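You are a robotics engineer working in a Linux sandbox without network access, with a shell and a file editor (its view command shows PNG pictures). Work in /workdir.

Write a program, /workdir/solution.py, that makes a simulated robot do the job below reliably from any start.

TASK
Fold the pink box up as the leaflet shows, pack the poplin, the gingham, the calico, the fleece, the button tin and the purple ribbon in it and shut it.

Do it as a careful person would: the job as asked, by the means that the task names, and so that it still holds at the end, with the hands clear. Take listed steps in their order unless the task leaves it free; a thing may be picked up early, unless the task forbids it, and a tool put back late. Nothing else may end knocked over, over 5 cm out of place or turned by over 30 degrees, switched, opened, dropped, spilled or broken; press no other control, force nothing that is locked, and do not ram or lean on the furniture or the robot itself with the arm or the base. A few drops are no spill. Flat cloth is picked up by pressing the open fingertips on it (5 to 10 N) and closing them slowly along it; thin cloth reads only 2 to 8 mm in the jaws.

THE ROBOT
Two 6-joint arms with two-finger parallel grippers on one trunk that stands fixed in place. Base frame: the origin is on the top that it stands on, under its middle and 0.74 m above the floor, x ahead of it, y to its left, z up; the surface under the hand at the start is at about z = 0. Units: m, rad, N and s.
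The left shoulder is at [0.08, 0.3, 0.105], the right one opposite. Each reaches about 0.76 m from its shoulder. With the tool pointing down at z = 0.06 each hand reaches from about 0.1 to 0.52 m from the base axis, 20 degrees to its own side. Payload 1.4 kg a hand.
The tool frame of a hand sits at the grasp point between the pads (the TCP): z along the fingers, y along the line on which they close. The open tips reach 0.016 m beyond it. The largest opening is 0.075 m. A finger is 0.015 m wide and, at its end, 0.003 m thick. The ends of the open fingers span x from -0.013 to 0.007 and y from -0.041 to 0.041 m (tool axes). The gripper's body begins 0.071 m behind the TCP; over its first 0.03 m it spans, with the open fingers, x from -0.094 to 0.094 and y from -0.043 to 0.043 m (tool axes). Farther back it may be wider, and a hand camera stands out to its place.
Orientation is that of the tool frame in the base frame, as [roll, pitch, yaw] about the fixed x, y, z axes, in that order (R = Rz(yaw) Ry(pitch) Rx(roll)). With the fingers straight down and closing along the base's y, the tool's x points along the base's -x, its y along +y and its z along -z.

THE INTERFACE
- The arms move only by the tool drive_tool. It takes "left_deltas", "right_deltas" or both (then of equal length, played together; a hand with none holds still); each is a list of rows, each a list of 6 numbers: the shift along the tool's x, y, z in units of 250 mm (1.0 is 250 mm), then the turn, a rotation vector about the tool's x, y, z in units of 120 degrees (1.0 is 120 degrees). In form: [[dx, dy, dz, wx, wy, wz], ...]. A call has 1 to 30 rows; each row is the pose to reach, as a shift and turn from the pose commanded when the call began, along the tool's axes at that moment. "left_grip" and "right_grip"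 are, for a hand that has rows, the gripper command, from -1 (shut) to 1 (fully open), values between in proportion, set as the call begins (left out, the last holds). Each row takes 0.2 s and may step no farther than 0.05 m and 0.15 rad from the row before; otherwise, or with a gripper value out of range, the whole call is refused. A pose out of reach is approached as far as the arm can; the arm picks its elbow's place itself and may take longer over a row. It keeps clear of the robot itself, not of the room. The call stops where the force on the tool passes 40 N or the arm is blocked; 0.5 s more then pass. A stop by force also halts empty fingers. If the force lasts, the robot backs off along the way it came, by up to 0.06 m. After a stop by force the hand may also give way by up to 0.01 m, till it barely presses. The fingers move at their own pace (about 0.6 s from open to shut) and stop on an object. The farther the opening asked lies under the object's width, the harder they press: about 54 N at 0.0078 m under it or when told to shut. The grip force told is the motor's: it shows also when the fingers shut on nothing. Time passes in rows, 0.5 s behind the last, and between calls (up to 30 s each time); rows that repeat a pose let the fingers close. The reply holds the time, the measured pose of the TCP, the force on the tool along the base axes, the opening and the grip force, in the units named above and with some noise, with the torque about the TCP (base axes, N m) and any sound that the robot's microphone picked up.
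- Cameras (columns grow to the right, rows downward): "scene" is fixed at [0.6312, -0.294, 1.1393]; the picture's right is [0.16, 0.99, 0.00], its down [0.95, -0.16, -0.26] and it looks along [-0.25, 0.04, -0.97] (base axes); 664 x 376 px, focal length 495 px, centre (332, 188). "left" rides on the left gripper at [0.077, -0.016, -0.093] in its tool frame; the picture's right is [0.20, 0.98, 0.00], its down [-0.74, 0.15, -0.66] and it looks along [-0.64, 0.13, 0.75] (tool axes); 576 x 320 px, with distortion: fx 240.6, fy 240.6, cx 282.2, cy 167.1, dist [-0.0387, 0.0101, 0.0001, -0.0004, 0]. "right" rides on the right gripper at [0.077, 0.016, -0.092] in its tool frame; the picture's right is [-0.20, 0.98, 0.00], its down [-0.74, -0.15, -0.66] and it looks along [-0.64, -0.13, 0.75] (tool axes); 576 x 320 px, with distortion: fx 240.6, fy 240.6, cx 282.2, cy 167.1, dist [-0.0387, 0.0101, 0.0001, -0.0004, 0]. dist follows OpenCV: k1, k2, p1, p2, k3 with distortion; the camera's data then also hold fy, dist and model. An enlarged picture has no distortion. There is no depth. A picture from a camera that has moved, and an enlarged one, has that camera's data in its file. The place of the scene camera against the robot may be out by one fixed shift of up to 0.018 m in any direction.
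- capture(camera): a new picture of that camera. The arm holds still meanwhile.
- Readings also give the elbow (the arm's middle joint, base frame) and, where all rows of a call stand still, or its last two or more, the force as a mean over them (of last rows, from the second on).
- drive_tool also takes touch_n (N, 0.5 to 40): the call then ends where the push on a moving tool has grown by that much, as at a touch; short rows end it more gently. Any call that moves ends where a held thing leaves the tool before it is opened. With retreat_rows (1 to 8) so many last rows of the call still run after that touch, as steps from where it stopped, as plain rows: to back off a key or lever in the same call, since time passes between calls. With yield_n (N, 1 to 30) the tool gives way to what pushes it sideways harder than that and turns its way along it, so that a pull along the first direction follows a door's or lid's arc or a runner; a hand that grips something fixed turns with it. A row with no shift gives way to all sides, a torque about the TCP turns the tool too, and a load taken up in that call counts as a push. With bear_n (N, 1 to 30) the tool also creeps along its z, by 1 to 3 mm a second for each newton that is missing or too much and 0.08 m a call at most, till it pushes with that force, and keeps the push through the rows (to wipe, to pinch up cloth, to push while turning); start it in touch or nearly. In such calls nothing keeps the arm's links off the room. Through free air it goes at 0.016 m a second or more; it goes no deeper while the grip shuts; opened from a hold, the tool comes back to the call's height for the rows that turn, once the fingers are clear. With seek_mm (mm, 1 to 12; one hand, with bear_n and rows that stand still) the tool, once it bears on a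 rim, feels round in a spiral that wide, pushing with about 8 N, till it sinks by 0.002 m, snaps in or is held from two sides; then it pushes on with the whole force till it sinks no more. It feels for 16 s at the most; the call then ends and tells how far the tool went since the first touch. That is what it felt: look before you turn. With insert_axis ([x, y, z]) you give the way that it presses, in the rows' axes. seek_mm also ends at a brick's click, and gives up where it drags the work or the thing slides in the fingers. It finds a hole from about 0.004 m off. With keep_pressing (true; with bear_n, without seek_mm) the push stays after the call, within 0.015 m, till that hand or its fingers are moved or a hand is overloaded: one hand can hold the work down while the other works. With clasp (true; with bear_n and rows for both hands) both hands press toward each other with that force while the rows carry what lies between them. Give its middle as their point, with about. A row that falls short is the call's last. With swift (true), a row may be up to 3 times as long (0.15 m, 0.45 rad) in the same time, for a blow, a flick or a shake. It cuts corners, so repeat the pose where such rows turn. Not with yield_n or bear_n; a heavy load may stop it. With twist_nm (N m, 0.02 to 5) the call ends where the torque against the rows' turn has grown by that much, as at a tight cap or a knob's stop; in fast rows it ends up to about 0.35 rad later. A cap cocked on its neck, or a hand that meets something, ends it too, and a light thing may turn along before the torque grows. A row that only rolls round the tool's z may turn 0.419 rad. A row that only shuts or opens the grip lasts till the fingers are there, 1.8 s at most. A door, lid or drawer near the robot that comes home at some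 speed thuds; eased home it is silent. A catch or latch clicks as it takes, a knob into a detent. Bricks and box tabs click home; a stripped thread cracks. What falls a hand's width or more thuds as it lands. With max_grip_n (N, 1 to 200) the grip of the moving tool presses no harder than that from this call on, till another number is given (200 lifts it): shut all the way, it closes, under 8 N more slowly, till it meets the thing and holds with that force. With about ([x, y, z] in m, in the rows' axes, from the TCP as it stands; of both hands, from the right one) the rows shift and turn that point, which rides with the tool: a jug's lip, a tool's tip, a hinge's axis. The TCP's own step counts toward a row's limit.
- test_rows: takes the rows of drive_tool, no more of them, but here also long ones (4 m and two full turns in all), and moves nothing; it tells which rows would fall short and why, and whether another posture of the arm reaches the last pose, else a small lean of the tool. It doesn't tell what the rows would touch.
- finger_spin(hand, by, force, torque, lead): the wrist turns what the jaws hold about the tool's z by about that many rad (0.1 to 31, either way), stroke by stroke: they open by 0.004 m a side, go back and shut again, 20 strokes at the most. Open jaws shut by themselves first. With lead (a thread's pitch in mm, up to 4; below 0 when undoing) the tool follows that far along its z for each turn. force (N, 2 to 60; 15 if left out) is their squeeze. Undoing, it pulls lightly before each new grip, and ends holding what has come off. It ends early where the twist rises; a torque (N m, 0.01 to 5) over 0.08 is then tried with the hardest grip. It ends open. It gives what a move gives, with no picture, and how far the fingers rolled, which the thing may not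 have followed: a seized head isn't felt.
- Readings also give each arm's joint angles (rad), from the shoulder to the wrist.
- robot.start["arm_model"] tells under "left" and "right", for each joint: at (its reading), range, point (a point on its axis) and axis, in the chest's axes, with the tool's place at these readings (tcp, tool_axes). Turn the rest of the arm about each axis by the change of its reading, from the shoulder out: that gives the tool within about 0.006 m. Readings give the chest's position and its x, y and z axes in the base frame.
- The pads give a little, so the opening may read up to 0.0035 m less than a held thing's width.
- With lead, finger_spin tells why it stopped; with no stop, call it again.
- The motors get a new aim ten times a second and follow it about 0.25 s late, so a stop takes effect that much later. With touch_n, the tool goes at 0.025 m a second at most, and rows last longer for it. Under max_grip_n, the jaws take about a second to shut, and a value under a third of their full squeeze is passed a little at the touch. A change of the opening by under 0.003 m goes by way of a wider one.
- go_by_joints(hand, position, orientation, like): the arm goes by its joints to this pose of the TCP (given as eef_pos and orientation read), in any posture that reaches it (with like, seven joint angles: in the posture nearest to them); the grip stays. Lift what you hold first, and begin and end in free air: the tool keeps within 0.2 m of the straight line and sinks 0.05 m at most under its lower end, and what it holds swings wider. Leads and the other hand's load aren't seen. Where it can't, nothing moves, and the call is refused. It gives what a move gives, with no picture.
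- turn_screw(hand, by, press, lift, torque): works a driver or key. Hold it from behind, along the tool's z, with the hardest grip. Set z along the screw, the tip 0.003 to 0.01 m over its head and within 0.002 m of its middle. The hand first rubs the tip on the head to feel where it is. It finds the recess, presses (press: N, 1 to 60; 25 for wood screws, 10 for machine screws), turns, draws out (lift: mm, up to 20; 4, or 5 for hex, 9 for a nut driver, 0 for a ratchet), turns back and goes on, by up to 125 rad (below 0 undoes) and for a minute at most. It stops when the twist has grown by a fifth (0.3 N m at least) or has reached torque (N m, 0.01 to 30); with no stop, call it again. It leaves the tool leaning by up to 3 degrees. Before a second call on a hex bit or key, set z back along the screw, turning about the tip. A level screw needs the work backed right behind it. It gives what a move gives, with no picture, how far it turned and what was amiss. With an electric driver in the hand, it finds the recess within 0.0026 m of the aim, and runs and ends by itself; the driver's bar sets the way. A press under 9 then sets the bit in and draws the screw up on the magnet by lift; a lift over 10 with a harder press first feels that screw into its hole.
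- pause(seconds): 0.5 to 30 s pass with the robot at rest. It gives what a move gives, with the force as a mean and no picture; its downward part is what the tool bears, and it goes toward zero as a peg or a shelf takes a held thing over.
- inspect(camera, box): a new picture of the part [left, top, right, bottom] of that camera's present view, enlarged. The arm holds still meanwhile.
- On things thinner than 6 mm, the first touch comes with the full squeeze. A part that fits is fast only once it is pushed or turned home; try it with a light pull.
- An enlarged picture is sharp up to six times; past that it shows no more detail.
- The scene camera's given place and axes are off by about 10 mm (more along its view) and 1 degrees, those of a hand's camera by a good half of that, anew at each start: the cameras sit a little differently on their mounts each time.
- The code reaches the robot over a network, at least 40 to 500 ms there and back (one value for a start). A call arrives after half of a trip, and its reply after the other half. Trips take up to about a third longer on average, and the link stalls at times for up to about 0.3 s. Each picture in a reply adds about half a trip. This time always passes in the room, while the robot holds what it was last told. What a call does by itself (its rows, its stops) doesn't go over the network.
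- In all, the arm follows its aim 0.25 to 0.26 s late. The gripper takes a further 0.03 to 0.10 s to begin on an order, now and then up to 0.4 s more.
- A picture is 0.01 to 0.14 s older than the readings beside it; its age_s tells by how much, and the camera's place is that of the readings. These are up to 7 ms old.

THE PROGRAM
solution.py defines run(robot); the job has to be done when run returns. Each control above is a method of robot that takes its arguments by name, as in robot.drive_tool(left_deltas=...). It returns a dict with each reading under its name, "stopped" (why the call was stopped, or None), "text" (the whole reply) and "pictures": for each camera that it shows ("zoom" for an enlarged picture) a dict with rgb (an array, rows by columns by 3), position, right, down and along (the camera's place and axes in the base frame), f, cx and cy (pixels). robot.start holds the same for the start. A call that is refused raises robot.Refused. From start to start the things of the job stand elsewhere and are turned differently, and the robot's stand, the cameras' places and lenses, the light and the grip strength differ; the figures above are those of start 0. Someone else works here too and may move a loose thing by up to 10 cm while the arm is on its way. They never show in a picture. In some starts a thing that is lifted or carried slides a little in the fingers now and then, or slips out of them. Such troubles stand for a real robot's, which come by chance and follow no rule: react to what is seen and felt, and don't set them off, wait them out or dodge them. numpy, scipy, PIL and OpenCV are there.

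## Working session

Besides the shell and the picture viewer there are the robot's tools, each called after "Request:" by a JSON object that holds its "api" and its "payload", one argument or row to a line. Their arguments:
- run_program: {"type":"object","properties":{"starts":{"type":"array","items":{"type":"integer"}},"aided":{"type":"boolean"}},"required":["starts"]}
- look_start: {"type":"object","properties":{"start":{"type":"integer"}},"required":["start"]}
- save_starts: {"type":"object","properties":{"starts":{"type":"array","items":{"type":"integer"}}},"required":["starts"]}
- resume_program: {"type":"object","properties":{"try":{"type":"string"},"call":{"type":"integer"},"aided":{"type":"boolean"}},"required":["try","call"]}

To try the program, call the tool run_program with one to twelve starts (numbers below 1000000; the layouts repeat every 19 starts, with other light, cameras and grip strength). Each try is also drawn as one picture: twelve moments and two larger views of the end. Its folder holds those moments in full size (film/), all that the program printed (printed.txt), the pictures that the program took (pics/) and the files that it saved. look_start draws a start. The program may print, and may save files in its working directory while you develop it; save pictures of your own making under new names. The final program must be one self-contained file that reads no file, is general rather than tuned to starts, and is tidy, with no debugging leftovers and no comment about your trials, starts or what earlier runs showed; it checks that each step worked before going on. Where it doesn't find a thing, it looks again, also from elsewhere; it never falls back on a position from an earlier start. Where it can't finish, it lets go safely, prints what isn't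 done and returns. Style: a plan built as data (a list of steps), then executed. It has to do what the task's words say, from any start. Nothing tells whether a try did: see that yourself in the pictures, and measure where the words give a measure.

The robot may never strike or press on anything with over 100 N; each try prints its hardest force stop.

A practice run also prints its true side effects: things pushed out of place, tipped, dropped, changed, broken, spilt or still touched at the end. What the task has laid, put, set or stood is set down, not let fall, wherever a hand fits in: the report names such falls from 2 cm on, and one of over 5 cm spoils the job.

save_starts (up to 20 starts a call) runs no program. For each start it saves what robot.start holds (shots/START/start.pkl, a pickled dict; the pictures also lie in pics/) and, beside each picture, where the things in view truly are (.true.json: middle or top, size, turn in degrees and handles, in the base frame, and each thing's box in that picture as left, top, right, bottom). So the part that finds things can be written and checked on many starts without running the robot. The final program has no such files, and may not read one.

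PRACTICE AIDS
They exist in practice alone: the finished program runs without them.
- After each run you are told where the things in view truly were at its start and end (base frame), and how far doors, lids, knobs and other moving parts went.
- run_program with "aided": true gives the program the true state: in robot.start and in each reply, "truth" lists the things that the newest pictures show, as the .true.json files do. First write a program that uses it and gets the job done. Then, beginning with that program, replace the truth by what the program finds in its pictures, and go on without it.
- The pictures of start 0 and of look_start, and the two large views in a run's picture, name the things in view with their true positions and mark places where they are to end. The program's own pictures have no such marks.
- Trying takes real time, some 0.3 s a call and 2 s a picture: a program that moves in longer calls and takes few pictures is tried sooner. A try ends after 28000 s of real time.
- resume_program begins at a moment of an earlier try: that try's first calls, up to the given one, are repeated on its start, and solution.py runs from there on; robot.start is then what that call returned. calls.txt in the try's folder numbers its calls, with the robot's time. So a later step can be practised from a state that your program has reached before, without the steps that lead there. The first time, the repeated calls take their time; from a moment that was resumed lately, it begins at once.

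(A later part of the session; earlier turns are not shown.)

```bash
cd /workdir && ls . src dev && wc -l src/*.py dev/*.py && cat dev/y1.py
```

```text
.:
__pycache__
dev
pics
runs
shots
solution.py
src
start0

dev:
cal1.pkl
cal1.py
cal2.py
cal3.py
cal4.py
cal5.py
cal6.py
dry.py
e1.py
e2.py
e3.py
e4.py
e5.py
e6.py
e7.py
ed.py
fitk.py
harness.py
last.sh
lg.sh
lib0.py
lib1.py
load.py
mk.sh
rect1.py
sheet.py
t1.py
t2.py
top.py
x1.py
x2.py
x3.py
y1.py

src:
a_geometry.py
b_arm.py
c_picture.py
d_box.py
e_calibrate.py
f_job.py
   92 src/a_geometry.py
  184 src/b_arm.py
   62 src/c_picture.py
  170 src/d_box.py
  136 src/e_calibrate.py
   74 src/f_job.py
   60 dev/cal1.py
   14 dev/cal2.py
   43 dev/cal3.py
   19 dev/cal4.py
    9 dev/cal5.py
   14 dev/cal6.py
   26 dev/dry.py
   25 dev/e1.py
   27 dev/e2.py
   34 dev/e3.py
   26 dev/e4.py
   31 dev/e5.py
   32 dev/e6.py
   26 dev/e7.py
    3 dev/ed.py
   12 dev/fitk.py
   67 dev/harness.py
  127 dev/lib0.py
   20 dev/lib1.py
    3 dev/load.py
   36 dev/rect1.py
   10 dev/sheet.py
    9 dev/t1.py
   14 dev/t2.py
   21 dev/top.py
   34 dev/x1.py
   35 dev/x2.py
   19 dev/x3.py
   37 dev/y1.py
 1551 total
def seen(j,arm,tag=''): j.body.picture(arm); log(tag,tr())
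def adopt(j):
    for n in AB:
        if tang(n) is not None: j.box.angles[n]=tang(n)
def zoom(j,pt=mm(0,0,20),w=70):
    p=j.body.picture(); u,v=p.project(apply(j.box.T,pt))[0]
    if hasattr(j.body.robot.r,'inspect'): j.body.robot.inspect(camera='scene',box=[int(max(0,u-w)),int(max(0,v-w*.56)),int(min(663,u+w)),int(min(375,v+w*.56))])
def view(j,moved=10,at=None):
    b=j.body; c=j.box.T[:3,3]
    b.travel(j.right,at if at is not None else b.within_reach(j.right,pose((max(.25,c[0]-.1),c[1],.125),rot(-Y*5)@DOWN)),gap=OPEN)
    s=b.picture(); adopt(j); p=b.picture(j.right); adopt(j)
    j.box=j.box.fitted([s,p],{n:3 for n,a in j.box.angles.items() if abs(a)>3},moved)
def side(j,name,then):
    arm=j.right; b=j.body; s=PANELS[name].axis[1]; A=j.box.T; W=flat(.41,-.33,90)
    def ps(lean,T,a,d,lift=0): return j.on_panel(Box(T,{**j.box.angles,name:a}),name,-40*s,d,lean,s,lift)
    ways=lambda l:([ps(l,A,40,28,30),ps(l,A,40,28),ps(l,A,40,3)],[ps(l,A,40,15,1)],[ps(l,A,50,15,8),ps(l,W,70,15,8)]+[ps(l,W,a,16,1) for a in range(80,145,9)],[ps(l,W,a,16,2) for a in (130,115,100)]+[ps(l,W,90,16,8),ps(l,then,90,16,8),ps(l,then,82,16,1)],[ps(l,then,82,50)])
    l=j.choose(arm,range(10,40,2),lambda l:sum(ways(l),[])); w=ways(l); log('# lean',l)
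    b.travel(arm,w[0][0],above=20,gap=OPEN); b.move(arm,w[0],step=15,rest=1)
    b.move(arm,w[1],gap=0,rest=4); show(arm,'shut')
    b.move(arm,w[2],step=25,rest=1); show(arm,'over'); b.robot.pause(seconds=15)
    b.move(arm,w[3],step=25,rest=1); b.grip(arm,20); b.move(arm,w[4])
    j.box=Box(then,{**j.box.angles,name:78}); view(j)
def ears(j,end,pin,top=150):
    arm=j.right; b=j.body
    b.travel(arm,b.within_reach(arm,pose((.48,-.42,.1),DOWN)),gap=0)
    j.pin(pin); show(j.left,'pin')
    for sd in ('left','right'):
        name=f'{sd} {end} ear'; P=PANELS[name]
        F=lambda a:j.box.changed({name:a}).frames()[name]
        pt=lambda a,off=8.5:apply(F(a),P.crease+P.way*.028-Z*off*MM)
        w=F(top)[:3,:3]@P.way; yaw=wrap(np.arctan2(w[1],w[0])/DEG,180)
        way=lambda l:[tip_at(p,rot(-Y*l)@rot(Z*yaw)@DOWN) for p in [pt(0,22)+Z*.04,pt(0,22)]+[pt(a) for a in np.linspace(0,top,12)]+[pt(top-30),pt(top-50),pt(top-60)+Z*.04]]
        l=j.choose(arm,range(0,40,3),way); way=way(l); log('# lean',l,yaw)
        b.travel(arm,way[0]); b.move(arm,way[1:-3],step=12,rest=3); show(arm,'pushed'); seen(j,arm)
        b.move(arm,way[-3:],step=15); seen(j,arm,'free'); j.box.angles[name]=75
    j.unpin(); view(j)
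PLAN=[None]*10+[(side,'left side',flat(.541,-.33,90)),(side,'right side',flat(.41,-.33,90)),(ears,'front',mm(90,170,3))]
```

```bash
cd /workdir && cat src/a_geometry.py src/b_arm.py
```

```text
import itertools

import cv2
import numpy as np
from scipy.ndimage import map_coordinates
from scipy.optimize import least_squares
from scipy.spatial.transform import Rotation

# ---------------------------------------------------------------- geometry
# Poses are 4 x 4 matrices in metres. Angles are in degrees, but for the arms' joints.

MM = 1e-3
DEG = np.pi / 180
X, Y, Z = np.eye(3)


class Failed(Exception):
    """A step did not have its effect, or cannot be carried out."""


def vec(*parts):
    return np.array(parts, float)


def mm(*parts):
    return vec(*parts) * MM


def norm(v):
    return np.linalg.norm(v, axis=-1)


def unit(v):
    return v / (norm(v)[..., None] + 1e-12)


def rot(rotvec):
    """The rotation matrix of a rotation vector given in degrees."""
    return cv2.Rodrigues(np.asarray(rotvec, float) * DEG)[0]


def rotvec(R):
    return Rotation.from_matrix(R).as_rotvec() / DEG


def pose(p=(0, 0, 0), R=np.eye(3)):
    T = np.eye(4)
    T[:3, :3], T[:3, 3] = R, p
    return T


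def inv(T):
    return pose(-T[:3, :3].T @ T[:3, 3], T[:3, :3].T)


def apply(T, points):
    return points @ T[:3, :3].T + T[:3, 3]


def turned(point, turn):
    """The motion that turns by a rotation vector about a point."""
    R = rot(turn)
    return pose(point - R @ point, R)


def flat(x, y, yaw):
    return pose((x, y, 0), rot(Z * yaw))


def yaw_of(T):
    return np.arctan2(T[1, 0], T[0, 0]) / DEG


def wrap(angle, period=360):
    return (angle + period / 2) % period - period / 2


def axes_along(z, x):
    z = unit(z)
    x = unit(x - z * (z @ x))
    return np.c_[x, np.cross(z, x), z]


def between(A, B, t):
    return pose(A[:3, 3] + t * (B[:3, 3] - A[:3, 3]), A[:3, :3] @ rot(t * rotvec(A[:3, :3].T @ B[:3, :3])))


def apart(A, B):
    """How far two poses differ: metres and degrees."""
    return norm(A[:3, 3] - B[:3, 3]), norm(rotvec(A[:3, :3].T @ B[:3, :3]))


# ---------------------------------------------------------------- the arms

UPPER, FORE, WRIST, TOOL = vec(0, 0, 0.264), vec(-0.06, 0, 0.245), vec(0, 0, 0.074), vec(0.044, 0, 0.1663)
JOINT_LOW = vec(-2.58, -1.53, 0.45, -1.53, -1.53, -2.05)
JOINT_HIGH = vec(2.58, 2.05, 3.05, 1.53, 1.53, 2.05)
STIFFNESS = vec(80, 80, 80, 10, 10, 10)             # N m / rad of the motors
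FLEX = vec(0, 0.045, 0.03, 0.45, 0.6, 0) * DEG      # rad / N m that the readings don't show
DOWN = np.diag([-1.0, 1, -1])
TIP = mm(0, 0, 16)
OPEN = 75
HAND_HULL = mm(*[(x, s * y, z) for s in (-1, 1) for x, y, z in
                 ((0, 41, 16), (94, 43, -70), (-94, 43, -50), (110, 20, -90), (0, 65, -55))])


def tip_at(point, R, tip=TIP):
    """The pose of the TCP that puts a point of the tool at a place."""
    return pose(point - R @ tip, R)


class Arm:
    """One arm's kinematics, with what the calibration finds out about it."""

    def __init__(self, side, start):
        self.side = side
        self.foot = vec(0.06, 0.3 if side == "left" else -0.3, 0.1049)
        self.base = np.eye(4)
        self.offset = np.zeros(6)
        self.read(start)
        self.command = self.reading
        self.goal = self.now
        self.mount = inv(self.reading) @ Picture(start["pictures"][side]).camera

    def read(self, reply):
        get = lambda name: reply[f"{self.side}_{name}"]
        self.reading = pose(get("eef_pos"), Rotation.from_euler("xyz", get("orientation")).as_matrix())
        self.force = vec(*reply.get(f"{self.side}_mean force", get("force")))
        self.gap = get("finger_gap") / MM

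    def chain(self, q):
        """A point on each joint's axis, these axes, and the pose of the TCP."""
        q = q / DEG
        swing = rot(Z * q[0])
        upper, fore, wrist = (swing @ rot(Y * a) for a in np.cumsum(q[1:4]))
        R = wrist @ rot(X * q[4]) @ rot(Z * q[5])
        points = np.cumsum([self.foot, 0.02 * swing[:, 0], upper @ UPPER, fore @ FORE, wrist @ WRIST, R @ TOOL], 0)
        return points, np.array([Z, *[swing[:, 1]] * 3, wrist[:, 0], R[:, 2]]), pose(points[5], R)

    def solve(self, T):
        """The joint angles for a pose as it is read; out of reach, the elbow goes past its range."""
        p = apply(T, -TOOL) - self.foot
        swing = np.arctan2(p[1], p[0])
        M = rot(-Z * swing / DEG) @ T[:3, :3]
        pitch = (np.arctan2(M[0, 2], M[2, 2]) + 0.5) % (2 * np.pi) - 0.5
        r, z = np.hypot(p[0], p[1]) - 0.02 - WRIST[2] * np.sin(pitch), p[2] - WRIST[2] * np.cos(pitch)
        a, b = UPPER[2], np.hypot(FORE[0], FORE[2])
        bend = np.arccos(np.clip((r * r + z * z - a * a - b * b) / (2 * a * b), -1, 1))
        shoulder = np.arctan2(r, z) - np.arctan2(b * np.sin(bend), a + b * np.cos(bend))
        elbow = bend - np.arctan2(FORE[0], FORE[2])
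        return vec(swing, shoulder, elbow, pitch - shoulder - elbow,
                   -np.arcsin(np.clip(M[1, 2], -1, 1)), np.arctan2(M[1, 0], M[1, 1]))

    def sag(self, q):
        """How far the links' weight bends each joint beyond its reading."""
        points, axes, T = self.chain(q)
        masses = vec(0, 1.4, 1.0, 0.45, 0.4, 0.7)
        centres = np.array([points[0], points[1:3].mean(0), points[2:4].mean(0), points[4],
                            apply(T, -TOOL[2] * Z), apply(T, vec(0.008, 0, -0.09))])
        beyond = lambda v: np.cumsum(v[::-1], 0)[::-1]
        levers = beyond(masses[:, None] * centres) - beyond(masses)[:, None] * points
        return FLEX * 9.81 * (axes[:, 1] * levers[:, 0] - axes[:, 0] * levers[:, 1])

    def true_pose(self, q):
        return self.base @ self.chain(q + self.offset + self.sag(q))[2]

    def joints(self, T):
        """The joint readings at which the TCP truly stands at a pose."""
        q = self.solve(inv(self.base) @ T) - self.offset
        return q - self.sag(q)

    def slack(self, T):
        """How far the nearest joint is from its end at a pose (rad; below 0 it is out of reach)."""
        q = self.joints(T)
        return min((q - JOINT_LOW).min(), (JOINT_HIGH - q).min())

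    def pressing(self, T, force, tip=TIP):
        """The pose to command so that the soft joints, held at T, push with that force."""
        q = self.joints(T)
        points, axes, tool = self.chain(q)
        return self.true_pose(q + np.cross(axes, apply(tool, tip) - points) @ force / STIFFNESS)

    @property
    def now(self):
        return self.true_pose(self.solve(self.reading))

    def swing_to(self, start, end):
        """A way between two poses along which all joints turn evenly."""
        a, b = self.joints(start), self.joints(end)
        count = int(np.abs(b - a).max() / 0.08) + 1
        return [self.true_pose(a + (b - a) * i / count) for i in range(1, count)] + [end]


class Body:
    """Moves the hands along true poses, and takes pictures."""

    def __init__(self, robot):
        self.robot = robot
        self.left, self.right = self.arms = Arm("left", robot.start), Arm("right", robot.start)
        self.heard = ""
        self.scene_camera = Picture(robot.start["pictures"]["scene"]).camera

    def read(self, reply):
        for arm in self.arms:
            arm.read(reply)
        self.heard += "".join(line for line in reply["text"].splitlines() if "click" in line)

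    def move(self, arm, way, step=40, turn=7.5, gap=None, rest=0, **options):
        """Go through the poses, a row taking at most step mm and turn degrees. False if it was cut short."""
        rows, last = [], arm.goal
        for T in way:
            shift, angle = apart(last, T)
            count = int(max(shift / (step * MM), angle / turn) * 0.999) + 1
            rows += [between(last, T, (i + 1) / count) for i in range(count)]
            last = T
        rows += [last] * rest
        if min(arm.slack(T) for T in rows) < min(0, arm.slack(arm.goal)) - 1e-6:
            raise Failed(f"a place is out of the {arm.side} arm's reach")
        if gap is not None:
            options[f"{arm.side}_grip"] = float(2 * gap / OPEN - 1)
        for first in range(0, len(rows), 30):
            part = rows[first:first + 30]
            commands = [arm.chain(arm.joints(T))[2] for T in part]
            deltas = [inv(arm.command) @ T for T in commands]
            options[f"{arm.side}_deltas"] = [np.r_[T[:3, 3] / 0.25, rotvec(T[:3, :3]) / 120].tolist() for T in deltas]
            reply = self.robot.drive_tool(**options)
            self.read(reply)
            arm.command, arm.goal = commands[-1], part[-1]
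            if reply["stopped"] or "out of reach" in reply["text"]:
                for each in self.arms if reply["stopped"] else [arm]:
                    each.command, each.goal = each.reading, each.now
                return False
        return True

    def grip(self, arm, gap, **options):
        self.move(arm, [], gap=gap, rest=4, **options)
        return arm.gap

    def travel(self, arm, T, above=60, **options):
        """Go to a pose through the free air, the whole hand staying so many mm above the table."""
        height = lambda P: apply(P, HAND_HULL)[:, 2].min()
        ends = [pose(Z * max(0, above * MM - height(P))) @ P for P in (arm.goal, T)]
        way = [self.within_reach(arm, pose(Z * max(0, above * MM - height(P))) @ P)
               for P in [ends[0]] + arm.swing_to(*ends)]
        if not self.move(arm, thin_out(arm.goal, way + [T]), **options):
            raise Failed(f"the {arm.side} arm was stopped on its way")

    @staticmethod
    def within_reach(arm, T):
        """The pose, leant outward about the fingertips as far as the arm needs it."""
        tip = apply(T, TIP)
        across = unit(np.cross(tip - arm.foot, Z))
        leant = (turned(tip, across * lean) @ T for lean in range(0, 60, 2))
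        return next((P for P in leant if arm.slack(P) > 0.02), T)

    def picture(self, arm=None):
        name = arm.side if arm else "scene"
        if arm:
            self.read(self.robot.pause(seconds=0.5))
        picture = Picture(self.robot.capture(camera=name)["pictures"][name])
        if arm:
            picture.joints = arm.solve(arm.reading)
        picture.camera = arm.now @ arm.mount if arm else self.scene_camera
        return picture


def thin_out(start, way):
    """Leave out the poses of a way that one row can skip."""
    kept = [start]
    for T, following in zip(way, way[1:]):
        shift, angle = apart(kept[-1], following)
        if shift > 0.03 or angle > 7:
            kept.append(T)
    return kept[1:] + way[-1:]
```

```bash
cd /workdir && cat src/c_picture.py src/d_box.py src/f_job.py
```

```text
# ---------------------------------------------------------------- pictures

def sample(image, pixels):
    return map_coordinates(image, [pixels[..., 1], pixels[..., 0]], order=1, mode="nearest")


def blur(image, sigma):
    return cv2.GaussianBlur(image, (0, 0), sigma)


def grow(mask, size):
    return cv2.dilate(mask.astype(np.uint8), np.ones((size, size), np.uint8)) > 0


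class Picture:
    """A picture freed of distortion, its camera's pose, and what its colours tell."""

    def __init__(self, data):
        self.f, self.centre = data["f"], vec(data["cx"], data["cy"]) - 0.5
        left, _, right = np.linalg.svd(np.c_[data["right"], data["down"], data["along"]])
        self.camera = pose(data["position"], left @ right)
        self.joints = None
        rgb = np.asarray(data["rgb"], np.float32)
        if data.get("dist") is not None:
            lens = lambda fy: vec((self.f, 0, self.centre[0]), (0, fy, self.centre[1]), (0, 0, 1))
            rgb = cv2.undistort(rgb, lens(data["fy"]), vec(*data["dist"]), None, lens(self.f))
        self.rgb = rgb
        r, g, b = cv2.split(blur(rgb, 0.8))
        total = r + g + b + 30
        self.light = np.log(total)
        self.rosy = r + b - 2 * g
        self.pink = (self.rosy > 0.05 * total) & (r > b)
        self.green = (g - r > 0.035 * total) & (g >= b)
        smooth = cv2.blur(rgb, (5, 5))
        top, colour = smooth.max(2), np.ptp(smooth, axis=2)
        overhead = self.camera[2, 3] > 0.7
        robot = ((top < 125) & (colour < 14)) | (overhead & (colour < 0.13 * top))
        self.hidden = np.float32(grow(~grow(~robot, 5), 11 if overhead else 15))
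        self.evidence = (2 * np.float32(self.pink) - 1) * (1 - self.hidden)

    def project(self, points):
        """The pixels of the points, and their depths."""
        local = apply(inv(self.camera), points)
        depth = np.maximum(local[..., 2], 1e-3)
        return self.centre + self.f * local[..., :2] / depth[..., None], depth

    def rays(self, pixels):
        local = np.concatenate([(pixels - self.centre) / self.f, np.ones_like(pixels[..., :1])], -1)
        return local @ self.camera[:3, :3].T

    def shows(self, pixels):
        inside = ((pixels > 4) & (pixels < vec(*self.light.shape[::-1]) - 5)).all(-1)
        return inside & (sample(self.hidden, pixels) < 0.5)

    def from_above(self, image, corner, size, cell, height=0.0):
        """The image laid on a level plane: columns along x and rows along y, from that corner."""
        corners = vec((0, 0), (1, 0), (1, 1), (0, 1)) * size
        pixels = self.project(np.c_[corner + corners * cell, [height] * 4])[0]
        warp = cv2.getPerspectiveTransform(np.float32(pixels), np.float32(corners))
        return cv2.warpPerspective(np.float32(image), warp, tuple(size))


# ---------------------------------------------------------------- the box
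# The box's frame: the origin under the middle of its floor, x to its right, y toward the lid, z up.

CARD = 3 * MM


def mirrored(half):
    return half + [(-x, y) for x, y in half[::-1]]


def panel_table():
    """name: (parent, a point of the crease, the way the panel runs from it, outline), flat and in mm."""
    table = {
        "floor": (None, (0, 0), (0, 1), mirrored([(101.5, -71.6), (101.5, 71.6)])),
        "front wall": ("floor", (0, -71.6), (0, -1), mirrored([(103, -110.6), (103, -71.6)])),
        "wall top": ("front wall", (0, -110.6), (0, -1), mirrored([(99, -117.2), (99, -110.6)])),
        "inner wall": ("wall top", (0, -117.2), (0, -1), mirrored(
            [(38.8, -154), (38.8, -156.8), (73.5, -156.8), (73.5, -154), (95.8, -154), (98.8, -117.2)])),
        "back wall": ("floor", (0, 71.6), (0, 1), mirrored([(102, 71.6), (102, 110.3)])),
        "lid": ("back wall", (0, 110.3), (0, 1), mirrored([(97.4, 110.3), (97.4, 243.4)])),
        "flap": ("lid", (0, 243.4), (0, 1), mirrored([(92.6, 243.4), (80.2, 275.4)])),
    }
    for side, s in (("left", -1), ("right", 1)):
        for name, parent, point, way, outline in (
                ("side", "floor", (101.5, 0), (1, 0), [(101.5, -68.2), (140.7, -68.2), (140.7, 68.2), (101.5, 68.2)]),
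                ("front ear", f"{side} side", (122, -68.2), (0, -1),
                 [(105.2, -68.2), (105.2, -117.6), (129, -117.6), (138.8, -98.4), (138.8, -68.2)]),
                ("back ear", f"{side} side", (122, 68.2), (0, 1),
                 [(138.8, 68.2), (138.8, 95.4), (128.6, 115.4), (105.2, 115.4), (105.2, 68.2)]),
                ("wing", "lid", (96.8, 180), (1, 0), [(96.8, 119), (109.4, 124), (116.4, 131), (122.3, 140.2),
                                                      (128.1, 152), (128.1, 225.6), (96.8, 238.7)])):
            table[f"{side} {name}"] = (parent, (s * point[0], point[1]), (s * way[0], way[1]),
                                       [(s * x, y) for x, y in outline[::s]])
    return table


class Panel:
    def __init__(self, name, parent, point, way, outline):
        self.name, self.parent = name, parent
        self.crease = mm(*point, 1.5)
        self.way = vec(*way, 0)
        self.axis = np.cross(self.way, Z)
        self.outline = mm(*[(x, y, 1.5) for x, y in outline])
        rim, along = [], []
        for a, b in zip(self.outline, np.roll(self.outline, -1, 0)):
            length = norm(b - a)
            for d in np.linspace(3 * MM, length - 3 * MM, int(length / (5 * MM))) if length > 9 * MM else []:
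                rim.append(a + d * unit(b - a))
                along.append(unit(b - a))
        self.rim, self.along = np.array(rim), np.array(along)


PANELS = {name: Panel(name, *entry) for name, entry in panel_table().items()}


def lineage(name):
    return [] if name is None else [name] + lineage(PANELS[name].parent)


def in_front(camera, corners):
    """The part of a polygon that lies in front of a camera."""
    depth = apply(inv(camera), corners)[:, 2] - 0.02
    if depth.min() > 0:
        return corners
    kept = []
    for a, b, da, db in zip(corners, np.roll(corners, -1, 0), depth, np.roll(depth, -1)):
        kept += [a] * int(da > 0) + ([a + (b - a) * da / (da - db)] if da * db < 0 else [])
    return np.array(kept)


class Box:
    """Where the box is believed to lie, and how far each crease is folded."""

    def __init__(self, T, angles=None):
        self.T = T
        self.angles = dict(angles or dict.fromkeys(PANELS, 0.0))

    def changed(self, angles):
        return Box(self.T, {**self.angles, **angles})

    def frames(self):
        """For each panel, the motion from its place in the flat blank to where it is."""
        frames = {None: self.T}
        for name, panel in PANELS.items():
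            frames[name] = frames[panel.parent] @ turned(panel.crease, panel.axis * self.angles[name])
        return frames

    def cover(self, picture, frames=None):
        """The part of a picture that the box should cover."""
        frames = frames or self.frames()
        mask = np.zeros(picture.light.shape, np.float32)
        for name, panel in PANELS.items():
            for face in (-CARD / 2, CARD / 2):
                corners = in_front(picture.camera, apply(frames[name], panel.outline + face * Z))
                if len(corners) > 2:
                    cv2.fillPoly(mask, [np.int32(16 * picture.project(corners)[0])], 1, shift=4)
        return mask

    def agreement(self, pictures):
        """How many pixels the box would cover that are pink, less those that are not."""
        frames = self.frames()
        return sum(float(np.vdot(picture.evidence, self.cover(picture, frames))) for picture in pictures)

    def outline_matches(self, picture, reach):
        """Points of the box's outline, each with the plane through the camera of the edge seen near it."""
        frames = self.frames()
        names = np.concatenate([[name] * len(panel.rim) for name, panel in PANELS.items()])
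        middle = np.vstack([apply(frames[name], panel.rim) for name, panel in PANELS.items()])
        along = np.vstack([panel.along @ frames[name][:3, :3].T for name, panel in PANELS.items()])
        face = np.vstack([np.tile(frames[name][:3, 2], (len(panel.rim), 1)) for name, panel in PANELS.items()])
        eye = picture.camera[:3, 3]
        out = unit(np.cross(along, middle - eye))
        out *= np.sign((out * np.cross(along, face)).sum(1))[:, None]
        points = middle + face * np.sign((out * face).sum(1))[:, None] * CARD / 2
        pixels, depth = picture.project(points)
        across = unit((out @ picture.camera[:3, :3])[:, :2])
        beside = lambda offsets: pixels[:, None] + offsets[None, :, None] * across[:, None]
        free = sample(self.cover(picture, frames), beside(vec(2, 3.5, 5))).max(1) < 0.5
        offsets = np.arange(-reach - 1, reach + 1.1, 0.5)
        profile = sample(picture.rosy, beside(offsets))
        drop, offsets = profile[:, :-4] - profile[:, 4:], offsets[2:-2]
        best = drop.max(1)
        weight = np.maximum(drop - 0.4 * best[:, None], 0) * (abs(offsets - offsets[drop.argmax(1)][:, None]) < 2.6)
        shift = (weight * offsets).sum(1) / (weight.sum(1) + 1e-9)
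        seen = pixels + across * shift[:, None]
        good = free & picture.shows(pixels) & picture.shows(seen) & (best > 15) & (abs(shift) < reach - 1) & (depth > 0.03)
        planes = np.c_[across, -(across * (seen - picture.centre)).sum(1) / picture.f] * (picture.f / depth)[:, None]
        return names[good], points[good], planes[good]

    def stepped(self, x, creases):
        """The box shifted (mm) and turned along its own axes, and with the creases folded further."""
        return Box(self.T @ pose(x[:3] * MM, rot(x[3:6])),
                   {**self.angles, **{name: self.angles[name] + d for name, d in zip(creases, x[6:])}})

    def fitted(self, pictures, doubt, moved=10):
        """The box as the pictures show it. doubt tells how far each crease may be off, moved how far the box."""
        creases = list(doubt)
        spread = np.r_[moved, moved, 0.3, 0.15, 0.15, moved / 3, list(doubt.values())]
        x = np.zeros(len(spread))
        for size in (1, 1, 0.5, 0.25, 0.12):
            for i in np.flatnonzero(spread * size > 1):
                trials = [x + np.eye(len(x))[i] * spread[i] * size * k for k in (0, -0.5, 0.5, -1, 1)]
                x = max(trials, key=lambda t: self.stepped(t, creases).agreement(pictures) - 10 * norm(t / spread) ** 2)
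        for reach in (12, 8, 6, 4, 4):
            box = self.stepped(x, creases)
            rows, errors = map(np.concatenate, zip(*[box.equations(picture, creases, reach) for picture in pictures]))
            change = np.zeros(len(x))
            for _ in range(6):
                weights = 0.2 / (1 + ((errors + rows @ change) * 4 / reach) ** 2)
                normal = rows.T @ (weights[:, None] * rows) + np.diag(spread ** -2.0)
                change = -np.linalg.solve(normal, rows.T @ (weights * errors) + x / spread ** 2)
            x = x + change
        box = self.stepped(x, creases)
        box.support = int((abs(errors + rows @ change) < 1.5).sum())
        box.doubt = dict(zip(["x", "y", "z", "roll", "pitch", "yaw"] + creases, np.diag(np.linalg.inv(normal)) ** 0.5))
        return box

    def equations(self, picture, creases, reach):
        """The misfit of each matched point in pixels, and how it changes with each number of stepped()."""
        names, points, planes = self.outline_matches(picture, reach)
        normals = planes @ picture.camera[:3, :3].T
        frames = self.frames()
        columns = [normals @ self.T[:3, :3] * MM, np.cross(points - self.T[:3, 3], normals) @ self.T[:3, :3] * DEG]
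        for name in creases:
            moves = np.isin(names, [other for other in PANELS if name in lineage(other)])
            lever = points - apply(frames[name], PANELS[name].crease)
            columns.append((moves * (np.cross(lever, normals) @ frames[name][:3, :3] @ PANELS[name].axis) * DEG)[:, None])
        return np.hstack(columns), (normals * (points - picture.camera[:3, 3])).sum(1)


# ---------------------------------------------------------------- the job

class Job:
    def __init__(self, robot):
        self.body = Body(robot)
        self.left, self.right = self.body.arms
        self.home = {arm.side: arm.joints(arm.goal) for arm in self.body.arms}
        self.box = None

    def park(self, arm):
        q = self.home[arm.side] + vec(-0.9 if arm is self.right else 0, 0, 0, 0, 0, 0)
        self.body.travel(arm, arm.true_pose(q), above=90)

    def calibrate(self):
        body = self.body
        T, share = find_blank(body.picture())
        for arm, count in ((self.right, 12), (self.left, 9)):
            pictures = []
            for P in calibration_poses(arm, T, count):
                body.travel(arm, P, above=50, gap=OPEN)
                pictures.append(body.picture(arm))
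            if arm is self.right:
                T = roughly_placed(pictures, T)
            fit = fit_arm(arm, pictures, T)
            log(arm.side, (len(fit.fun) - 22) // 6, fit.x, np.sqrt(np.mean(fit.fun ** 2)), fit.fun[-22:-18])
            self.park(arm)
        body.scene_camera = scene_camera(body.picture(), T)
        self.box = Box(T)

    # ---- looking

    def look(self, arm, doubt=None, moved=10):
        picture = self.body.picture(arm)
        self.box = self.box.fitted([picture], doubt or {}, moved)
        return picture

    # ---- poses on the box

    def on_panel(self, box, name, along, depth, lean, flip, lift=0):
        """The hand with a panel between its pads, the tips depth mm from the crease and along mm along it."""
        panel = PANELS[name]
        R = axes_along(-panel.way, flip * panel.axis) @ rot(-Y * lean)
        point = panel.crease + (along * panel.axis + depth * panel.way) * MM
        return pose(Z * lift * MM) @ box.frames()[name] @ tip_at(point, R)

    @staticmethod
    def choose(arm, options, way, enough=0.15):
        """The first option whose way the arm follows with ease, or else the one that suits it best."""
        rated = []
        for option in options:
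            rated.append((min(arm.slack(T) for T in way(option)), option))
            if rated[-1][0] > enough:
                break
        slack, option = max(rated, key=lambda entry: entry[0])
        if slack < 0.01:
            raise Failed(f"the work is out of the {arm.side} arm's reach")
        return option

    def pin(self, point, force=6):
        """Hold the box down with the left hand's fingertips on a point of it."""
        arm, point = self.left, apply(self.box.T, point)
        out = unit((point - arm.foot) * vec(1, 1, 0))
        at = lambda lean, z: tip_at(point + Z * z * MM, axes_along(out * np.tan(lean * DEG) - Z, -out))
        way = lambda lean: [at(lean, 60), at(lean, 15)] + [arm.pressing(at(lean, 0), -Z * f) for f in (0, force / 2, force)]
        way = way(self.choose(arm, range(10, 46, 2), way))
        self.body.travel(arm, way[0], gap=0)
        self.body.move(arm, way[1:], step=20, rest=1)
        self.unpin_way = way[::-1]

    def unpin(self):
        self.body.move(self.left, self.unpin_way, step=25)
        self.park(self.left)
```

```bash
cd /workdir && cat dev/harness.py dev/mk.sh dev/lg.sh dev/dry.py dev/ed.py
```

```text
import builtins, pickle, glob, os, traceback
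np.set_printoptions(precision=2,suppress=True,linewidth=220)
def log(*a):
    with open('log.txt','a') as f: builtins.print(*[round(float(x),2) if isinstance(x,(float,np.floating)) else x for x in a],file=f)
AB={'left side':'LS','right side':'RS','left front ear':'LFE','right front ear':'RFE','front wall':'FW','wall top':'WT','inner wall':'IW','left back ear':'LBE','right back ear':'RBE','back wall':'BW','lid':'LID','left wing':'LW','right wing':'RW','flap':'FL'}
TN={'left wing':'left lid wing','right wing':'right lid wing','flap':'lid flap'}
class Spy:
    n=0; truth={}; fresh=set(); job=None; k=0
    def __init__(s,robot): s.r=robot; s.start=robot.start; s.Refused=robot.Refused
    def __getattr__(s,k):
        def f(**kw):
            r=getattr(s.r,k)(**kw); Spy.n+=1
            if r.get('truth'): Spy.truth={**Spy.truth,**{t['name']:t for t in r['truth']}}; Spy.fresh={t['name'] for t in r['truth']}
            if r.get('stopped'): log('STOP',Spy.n,r['stopped'][:150])
            for l in r['text'].split('\n'):
                if 'out of reach' in l or 'sound' in l or 'click' in l or 'thud' in l: log('NOTE',Spy.n,l[:200])
            return r
        return f
def tang(n):
    k='pink box '+TN.get(n,n); return Spy.truth[k]['now'] if k in Spy.fresh else None
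def tr():
    t=Spy.truth.get('pink box'); s='T[%s %s %s]'%(t['centre'],t['yaw'],t['tilt']) if t and 'pink box' in Spy.fresh else ''
    return s+''.join(' %s%.0f'%(a,tang(n)) for n,a in AB.items() if tang(n) is not None and abs(tang(n))>1.5)
def est(b):
    return 'E[%s %.1f %s]'%(b.T[:3,3]*1e3,yaw_of(b.T),getattr(b,'support',''))+''.join(' %s%.0f'%(a,b.angles[n])+('~%.0f'%b.doubt[n] if getattr(b,'doubt',{}).get(n,0)>1.5 else '') for n,a in AB.items() if abs(b.angles[n])>1.5)
def show(arm,tag='',T=None):
    B=Spy.job.box.T; T=arm.goal if T is None else T
    log(tag,arm.side[0],'tip',np.round(apply(inv(B)@arm.now,TIP)*1e3,1),'err',np.round(B[:3,:3].T@(apply(arm.now,TIP)-apply(T,TIP))*1e3,1),np.round(B[:3,:3].T@rotvec(arm.now[:3,:3]@T[:3,:3].T),1),'F',np.round(B[:3,:3].T@arm.force,1),'gap %.1f'%arm.gap,tr())
def draw(box,pic,tag=''):
    im=np.ascontiguousarray(np.clip(pic.rgb,0,255).astype(np.uint8)[...,::-1]); fr=box.frames()
    for n,p in PANELS.items():
        c=in_front(pic.camera,apply(fr[n],p.outline))
        if len(c)>2: cv2.polylines(im,[np.int32(16*pic.project(c)[0])],True,(255,0,0),1,cv2.LINE_AA,4)
    return im
_fitted=Box.fitted
def _fit(self,pictures,doubt,moved=10,**k):
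    b=_fitted(self,pictures,doubt,moved,**k); log(' fit',Spy.n,est(b),'|',tr())
    for i,p in enumerate(pictures): cv2.imwrite('fit_%04d_%d.png'%(Spy.n,i),draw(b,p))
    pickle.dump(dict(T=self.T,angles=self.angles,doubt=doubt,moved=moved,k=k,pics=[dict(rgb=np.clip(p.rgb+.5,0,255).astype(np.uint8),f=p.f,cx=p.centre[0]+.5,cy=p.centre[1]+.5,position=p.camera[:3,3],right=p.camera[:3,0],down=p.camera[:3,1],along=p.camera[:3,2]) for p in pictures],truth={n:tang(n) for n in AB},out=(b.T,b.angles)),open('fit_%04d.pkl'%Spy.n,'wb'))
    return b
Box.fitted=_fit
_slack=Arm.slack
def why(arm,Ts): log('# why',[(round(float(arm.slack(T)),2),int(np.argmin(np.minimum(arm.joints(T)-JOINT_LOW,JOINT_HIGH-arm.joints(T))))+1) for T in Ts])
def checkpoint(job,i,name):
    robot=job.body.robot; r=robot.pause(seconds=0.5); job.body.robot=None
    pickle.dump((i,Spy.n,Spy.truth,flatten(job)),open('state_%s_%s.pkl'%(r['clock'],r['right_eef_pos'][0]),'wb')); job.body.robot=robot
    log('== done',i,name,'call',Spy.n,'t',r['clock'])
def flatten(job):
    d={k:v for k,v in job.__dict__.items() if k not in('body','left','right','box')}
    return d,job.left.__dict__,job.right.__dict__,job.box.__dict__,{k:v for k,v in job.body.__dict__.items() if k not in('left','right','arms','robot')}
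def restore(robot):
    fs=sorted(glob.glob('/workdir/runs/*/state_*.pkl'),key=lambda f:(abs(float(f.split('state_')[1].split('_')[0])-robot.start['clock'])+100*abs(float(f[:-4].split('_')[-1])-robot.start['right_eef_pos'][0]),-os.path.getmtime(f)))
    i,Spy.n,Spy.truth,(d,l,r,b,bd)=pickle.load(open(fs[0],'rb')); log('resumed',fs[0][14:],robot.start['clock'])
    def mk(c,d): o=c.__new__(c); o.__dict__.update(d); return o
    job=mk(Job,d); job.left,job.right,job.box,job.body=mk(Arm,l),mk(Arm,r),mk(Box,b),mk(Body,bd)
    job.body.robot=robot; job.body.left,job.body.right=job.body.arms=job.left,job.right
    return job,i+1
def run(robot):
    robot=Spy(robot)
    job,first=restore(robot) if robot.start.get('clock',0)>1 else (Job(robot),0)
    Spy.job=job
    try:
        for i,step in enumerate(PLAN):
            if i>=(globals().get('FIRST') or first if first else 0):
                execute(job,step) if 'execute' in globals() else step[0](job,*step[1:])
                checkpoint(job,i,getattr(step[0],'__name__',step[0]))
    except Exception: log('Trace',' < '.join('%s:%s'%(f.name,f.line[:70]) for f in traceback.extract_tb(__import__('sys').exc_info()[2])[:0:-1]),'\n',traceback.format_exc().splitlines()[-1])
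#!/bin/bash
cd /workdir; cat src/[a-y]_*.py dev/harness.py $@ > solution.py; python3 -m py_compile solution.py
#!/bin/bash
# log of last run + sheet: lg.sh [glob cols scale first last]
cd /workdir; d=$(ls -dt runs/* | head -1); echo $d; cut -c1-260 $d/log.txt
[ -n "$1" ] && python3 dev/sheet.py pics/a.png ${2:-3} ${3:-0.75} $(ls $d/$1*.png | grep -v /000_ | sed -n ${4:-1},${5:-12}p)
true
# kinematic dry run: dry.py RUN CALL
import sys,glob,pickle,os
src=open('/workdir/solution.py').read(); os.makedirs('/tmp/dry',exist_ok=True); os.chdir('/tmp/dry')
exec(compile(src,'/workdir/solution.py','exec'))
f=[f for f in glob.glob(f'/workdir/runs/{sys.argv[1]}*/state_*.pkl') if pickle.load(open(f,'rb'))[1]==int(sys.argv[2])][0]
i,n,_,(d,l,r,b,bd)=pickle.load(open(f,'rb')); ST=pickle.load(open('/workdir/shots/15/start.pkl','rb'))
class Mock:
    Refused=RuntimeError
    def __init__(s):
        s.T={'left':l['command'],'right':r['command']}; s.g={'left':.075,'right':.075}; s.t=float(f.split('state_')[1].split('_')[0]); s.start=s.rep(); s.start['right_eef_pos'][0]=float(f[:-4].split('_')[-1])
    def rep(s):
        o=dict(stopped=None,text='',clock=round(s.t,1))
        for h,T in s.T.items(): o.update({h+'_eef_pos':list(T[:3,3]),h+'_orientation':Rotation.from_matrix(T[:3,:3]).as_euler('xyz'),h+'_force':[0,0,0],h+'_finger_gap':s.g[h]})
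        return o
    def drive_tool(s,**k):
        for h in s.T:
            if h+'_deltas' in k: x=np.array(k[h+'_deltas'][-1]); s.T[h]=s.T[h]@pose(x[:3]*.25,rot(x[3:]*120)); s.t+=.2*len(k[h+'_deltas'])+.7
            if h+'_grip' in k: s.g[h]=max(.002,(k[h+'_grip']+1)*.0375)
        return s.rep()
    def pause(s,seconds): s.t+=seconds; return s.rep()
    def capture(s,camera): return dict(pictures=ST['pictures'],text='')
Box.fitted=lambda s,*a,**k:s
_log=log
def log(*a):
    if len(sys.argv)>3 or str(a[0]).startswith(('Trace','==','#')) or 'Error' in str(a[0]) or 'Failed' in str(a[0]): print(*a)
run(Mock())
def sub(f,a,b):
    import glob; f=glob.glob('/workdir/src/'+f+'_*.py')[0] if len(f)==1 else f
    s=open(f).read(); assert s.count(a)==1,(f,a,s.count(a)); open(f,'w').write(s.replace(a,b))
```

Request:
{"api": "resume_program", "payload": {
  "try": "018_start15",
  "call": 122,
  "aided": true
}}

```text
start 15: the program ran to its end; ended at 275 s after 28 calls; force stops 0; side effects: none; picture: runs/023_start15/film.png
truly, at the start (base frame, m): pink box middle [0.313, -0.298, 0.002], turned 84.0 degrees; poplin middle [0.279, 0.215, 0.016], turned -35.0 degrees; gingham middle [0.367, 0.146, 0.016], turned -40.0 degrees; calico middle [0.231, 0.153, 0.016], turned -41.0 degrees; fleece middle [0.32, 0.084, 0.016], turned -36.0 degrees; button tin middle [0.189, 0.087, 0.017], turned -38.0 degrees; purple ribbon middle [0.268, 0.026, 0.017], turned -38.0 degrees; pink box front wall middle [0.404, -0.308, 0.002], turned to -0.0 degrees (shut 90.0, open 0.0); pink box wall top middle [0.426, -0.311, 0.002], turned to -0.0 degrees (shut 90.0, open 0.0); pink box inner wall middle [0.448, -0.313, 0.002], turned to 0.0 degrees (shut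 90.0, open 0.0); pink box right front ear middle [0.418, -0.188, 0.002], turned to 0.0 degrees (shut 90.0, open 0.0); pink box left front ear middle [0.391, -0.429, 0.002], turned to 0.0 degrees (shut 90.0, open 0.0); pink box right side middle [0.326, -0.178, 0.002], turned to 0.0 degrees (shut 90.0, open 0.0); pink box left side middle [0.299, -0.418, 0.002], turned to 0.0 degrees (shut 90.0, open 0.0); pink box back wall middle [0.222, -0.288, 0.002], turned to -0.0 degrees (shut 90.0, open 0.0); pink box right back ear middle [0.236, -0.168, 0.002], turned to 0.0 degrees (shut 90.0, open 0.0)
truly, at the end (base frame, m): pink box middle [0.411, -0.33, 0.002], turned 90.0 degrees; poplin middle [0.279, 0.215, 0.016], turned -35.0 degrees; pink box inside top [0.41, -0.33, 0.003], turned 90.0 degrees; gingham middle [0.367, 0.146, 0.016], turned -40.0 degrees; calico middle [0.231, 0.153, 0.016], turned -41.0 degrees; fleece middle [0.32, 0.084, 0.016], turned -36.0 degrees; button tin middle [0.189, 0.087, 0.017], turned -38.0 degrees; purple ribbon middle [0.268, 0.026, 0.017], turned -38.0 degrees; pink box right lid wing middle [0.232, -0.217, 0.002], turned to 0.2 degrees (shut 90.0, open 0.0); pink box left front ear middle [0.503, -0.434, 0.021], turned to -0.8 degrees (shut 90.0, open 0.0); pink box right back ear middle [0.321, -0.225, 0.021], turned to -1.0 degrees (shut 90.0, open 0.0); pink box left side middle [0.411, -0.434, 0.021], turned to 82.6 degrees (shut 90.0, open 0.0); pink box lid middle [0.234, -0.329, 0.002], turned to 0.2 degrees (shut 90.0, open 0.0); pink box front wall middle [0.503, -0.33, 0.002], turned to 1.2 degrees (shut 90.0, open 0.0); pink box wall top middle [0.525, -0.33, 0.002], turned to -0.0 degrees (shut 90.0, open 0.0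); pink box inner wall middle [0.548, -0.33, 0.003], turned to -0.0 degrees (shut 90.0, open 0.0)
truly, parts that move: pink box front wall turns from 90 (shut) to 0 (open) degrees: -0 at the start, -0.1 to 1.3 on the way, 1.2 at the end; pink box wall top turns from 90 (shut) to 0 (open) degrees: -0 at the start, -0 to -0 on the way, -0 at the end; pink box inner wall turns from 90 (shut) to 0 (open) degrees: 0 at the start, 0 to 0 on the way, -0 at the end; pink box right front ear turns from 90 (shut) to 0 (open) degrees: 0 at the start, -10.3 to 1.2 on the way, -1 at the end; pink box left front ear turns from 90 (shut) to 0 (open) degrees: 0 at the start, -11.2 to 0.5 on the way, -0.8 at the end; pink box right side turns from 90 (shut) to 0 (open) degrees: 0 at the start, 0 to 140.9 on the way, 82.5 at the end; pink box left side turns from 90 (shut) to 0 (open) degrees: 0 at the start, 0 to 141.3 on the way, 82.6 at the end; pink box back wall turns from 90 (shut) to 0 (open) degrees: -0 at the start, -1.6 to 0.5 on the way, -0.2 at the end
```

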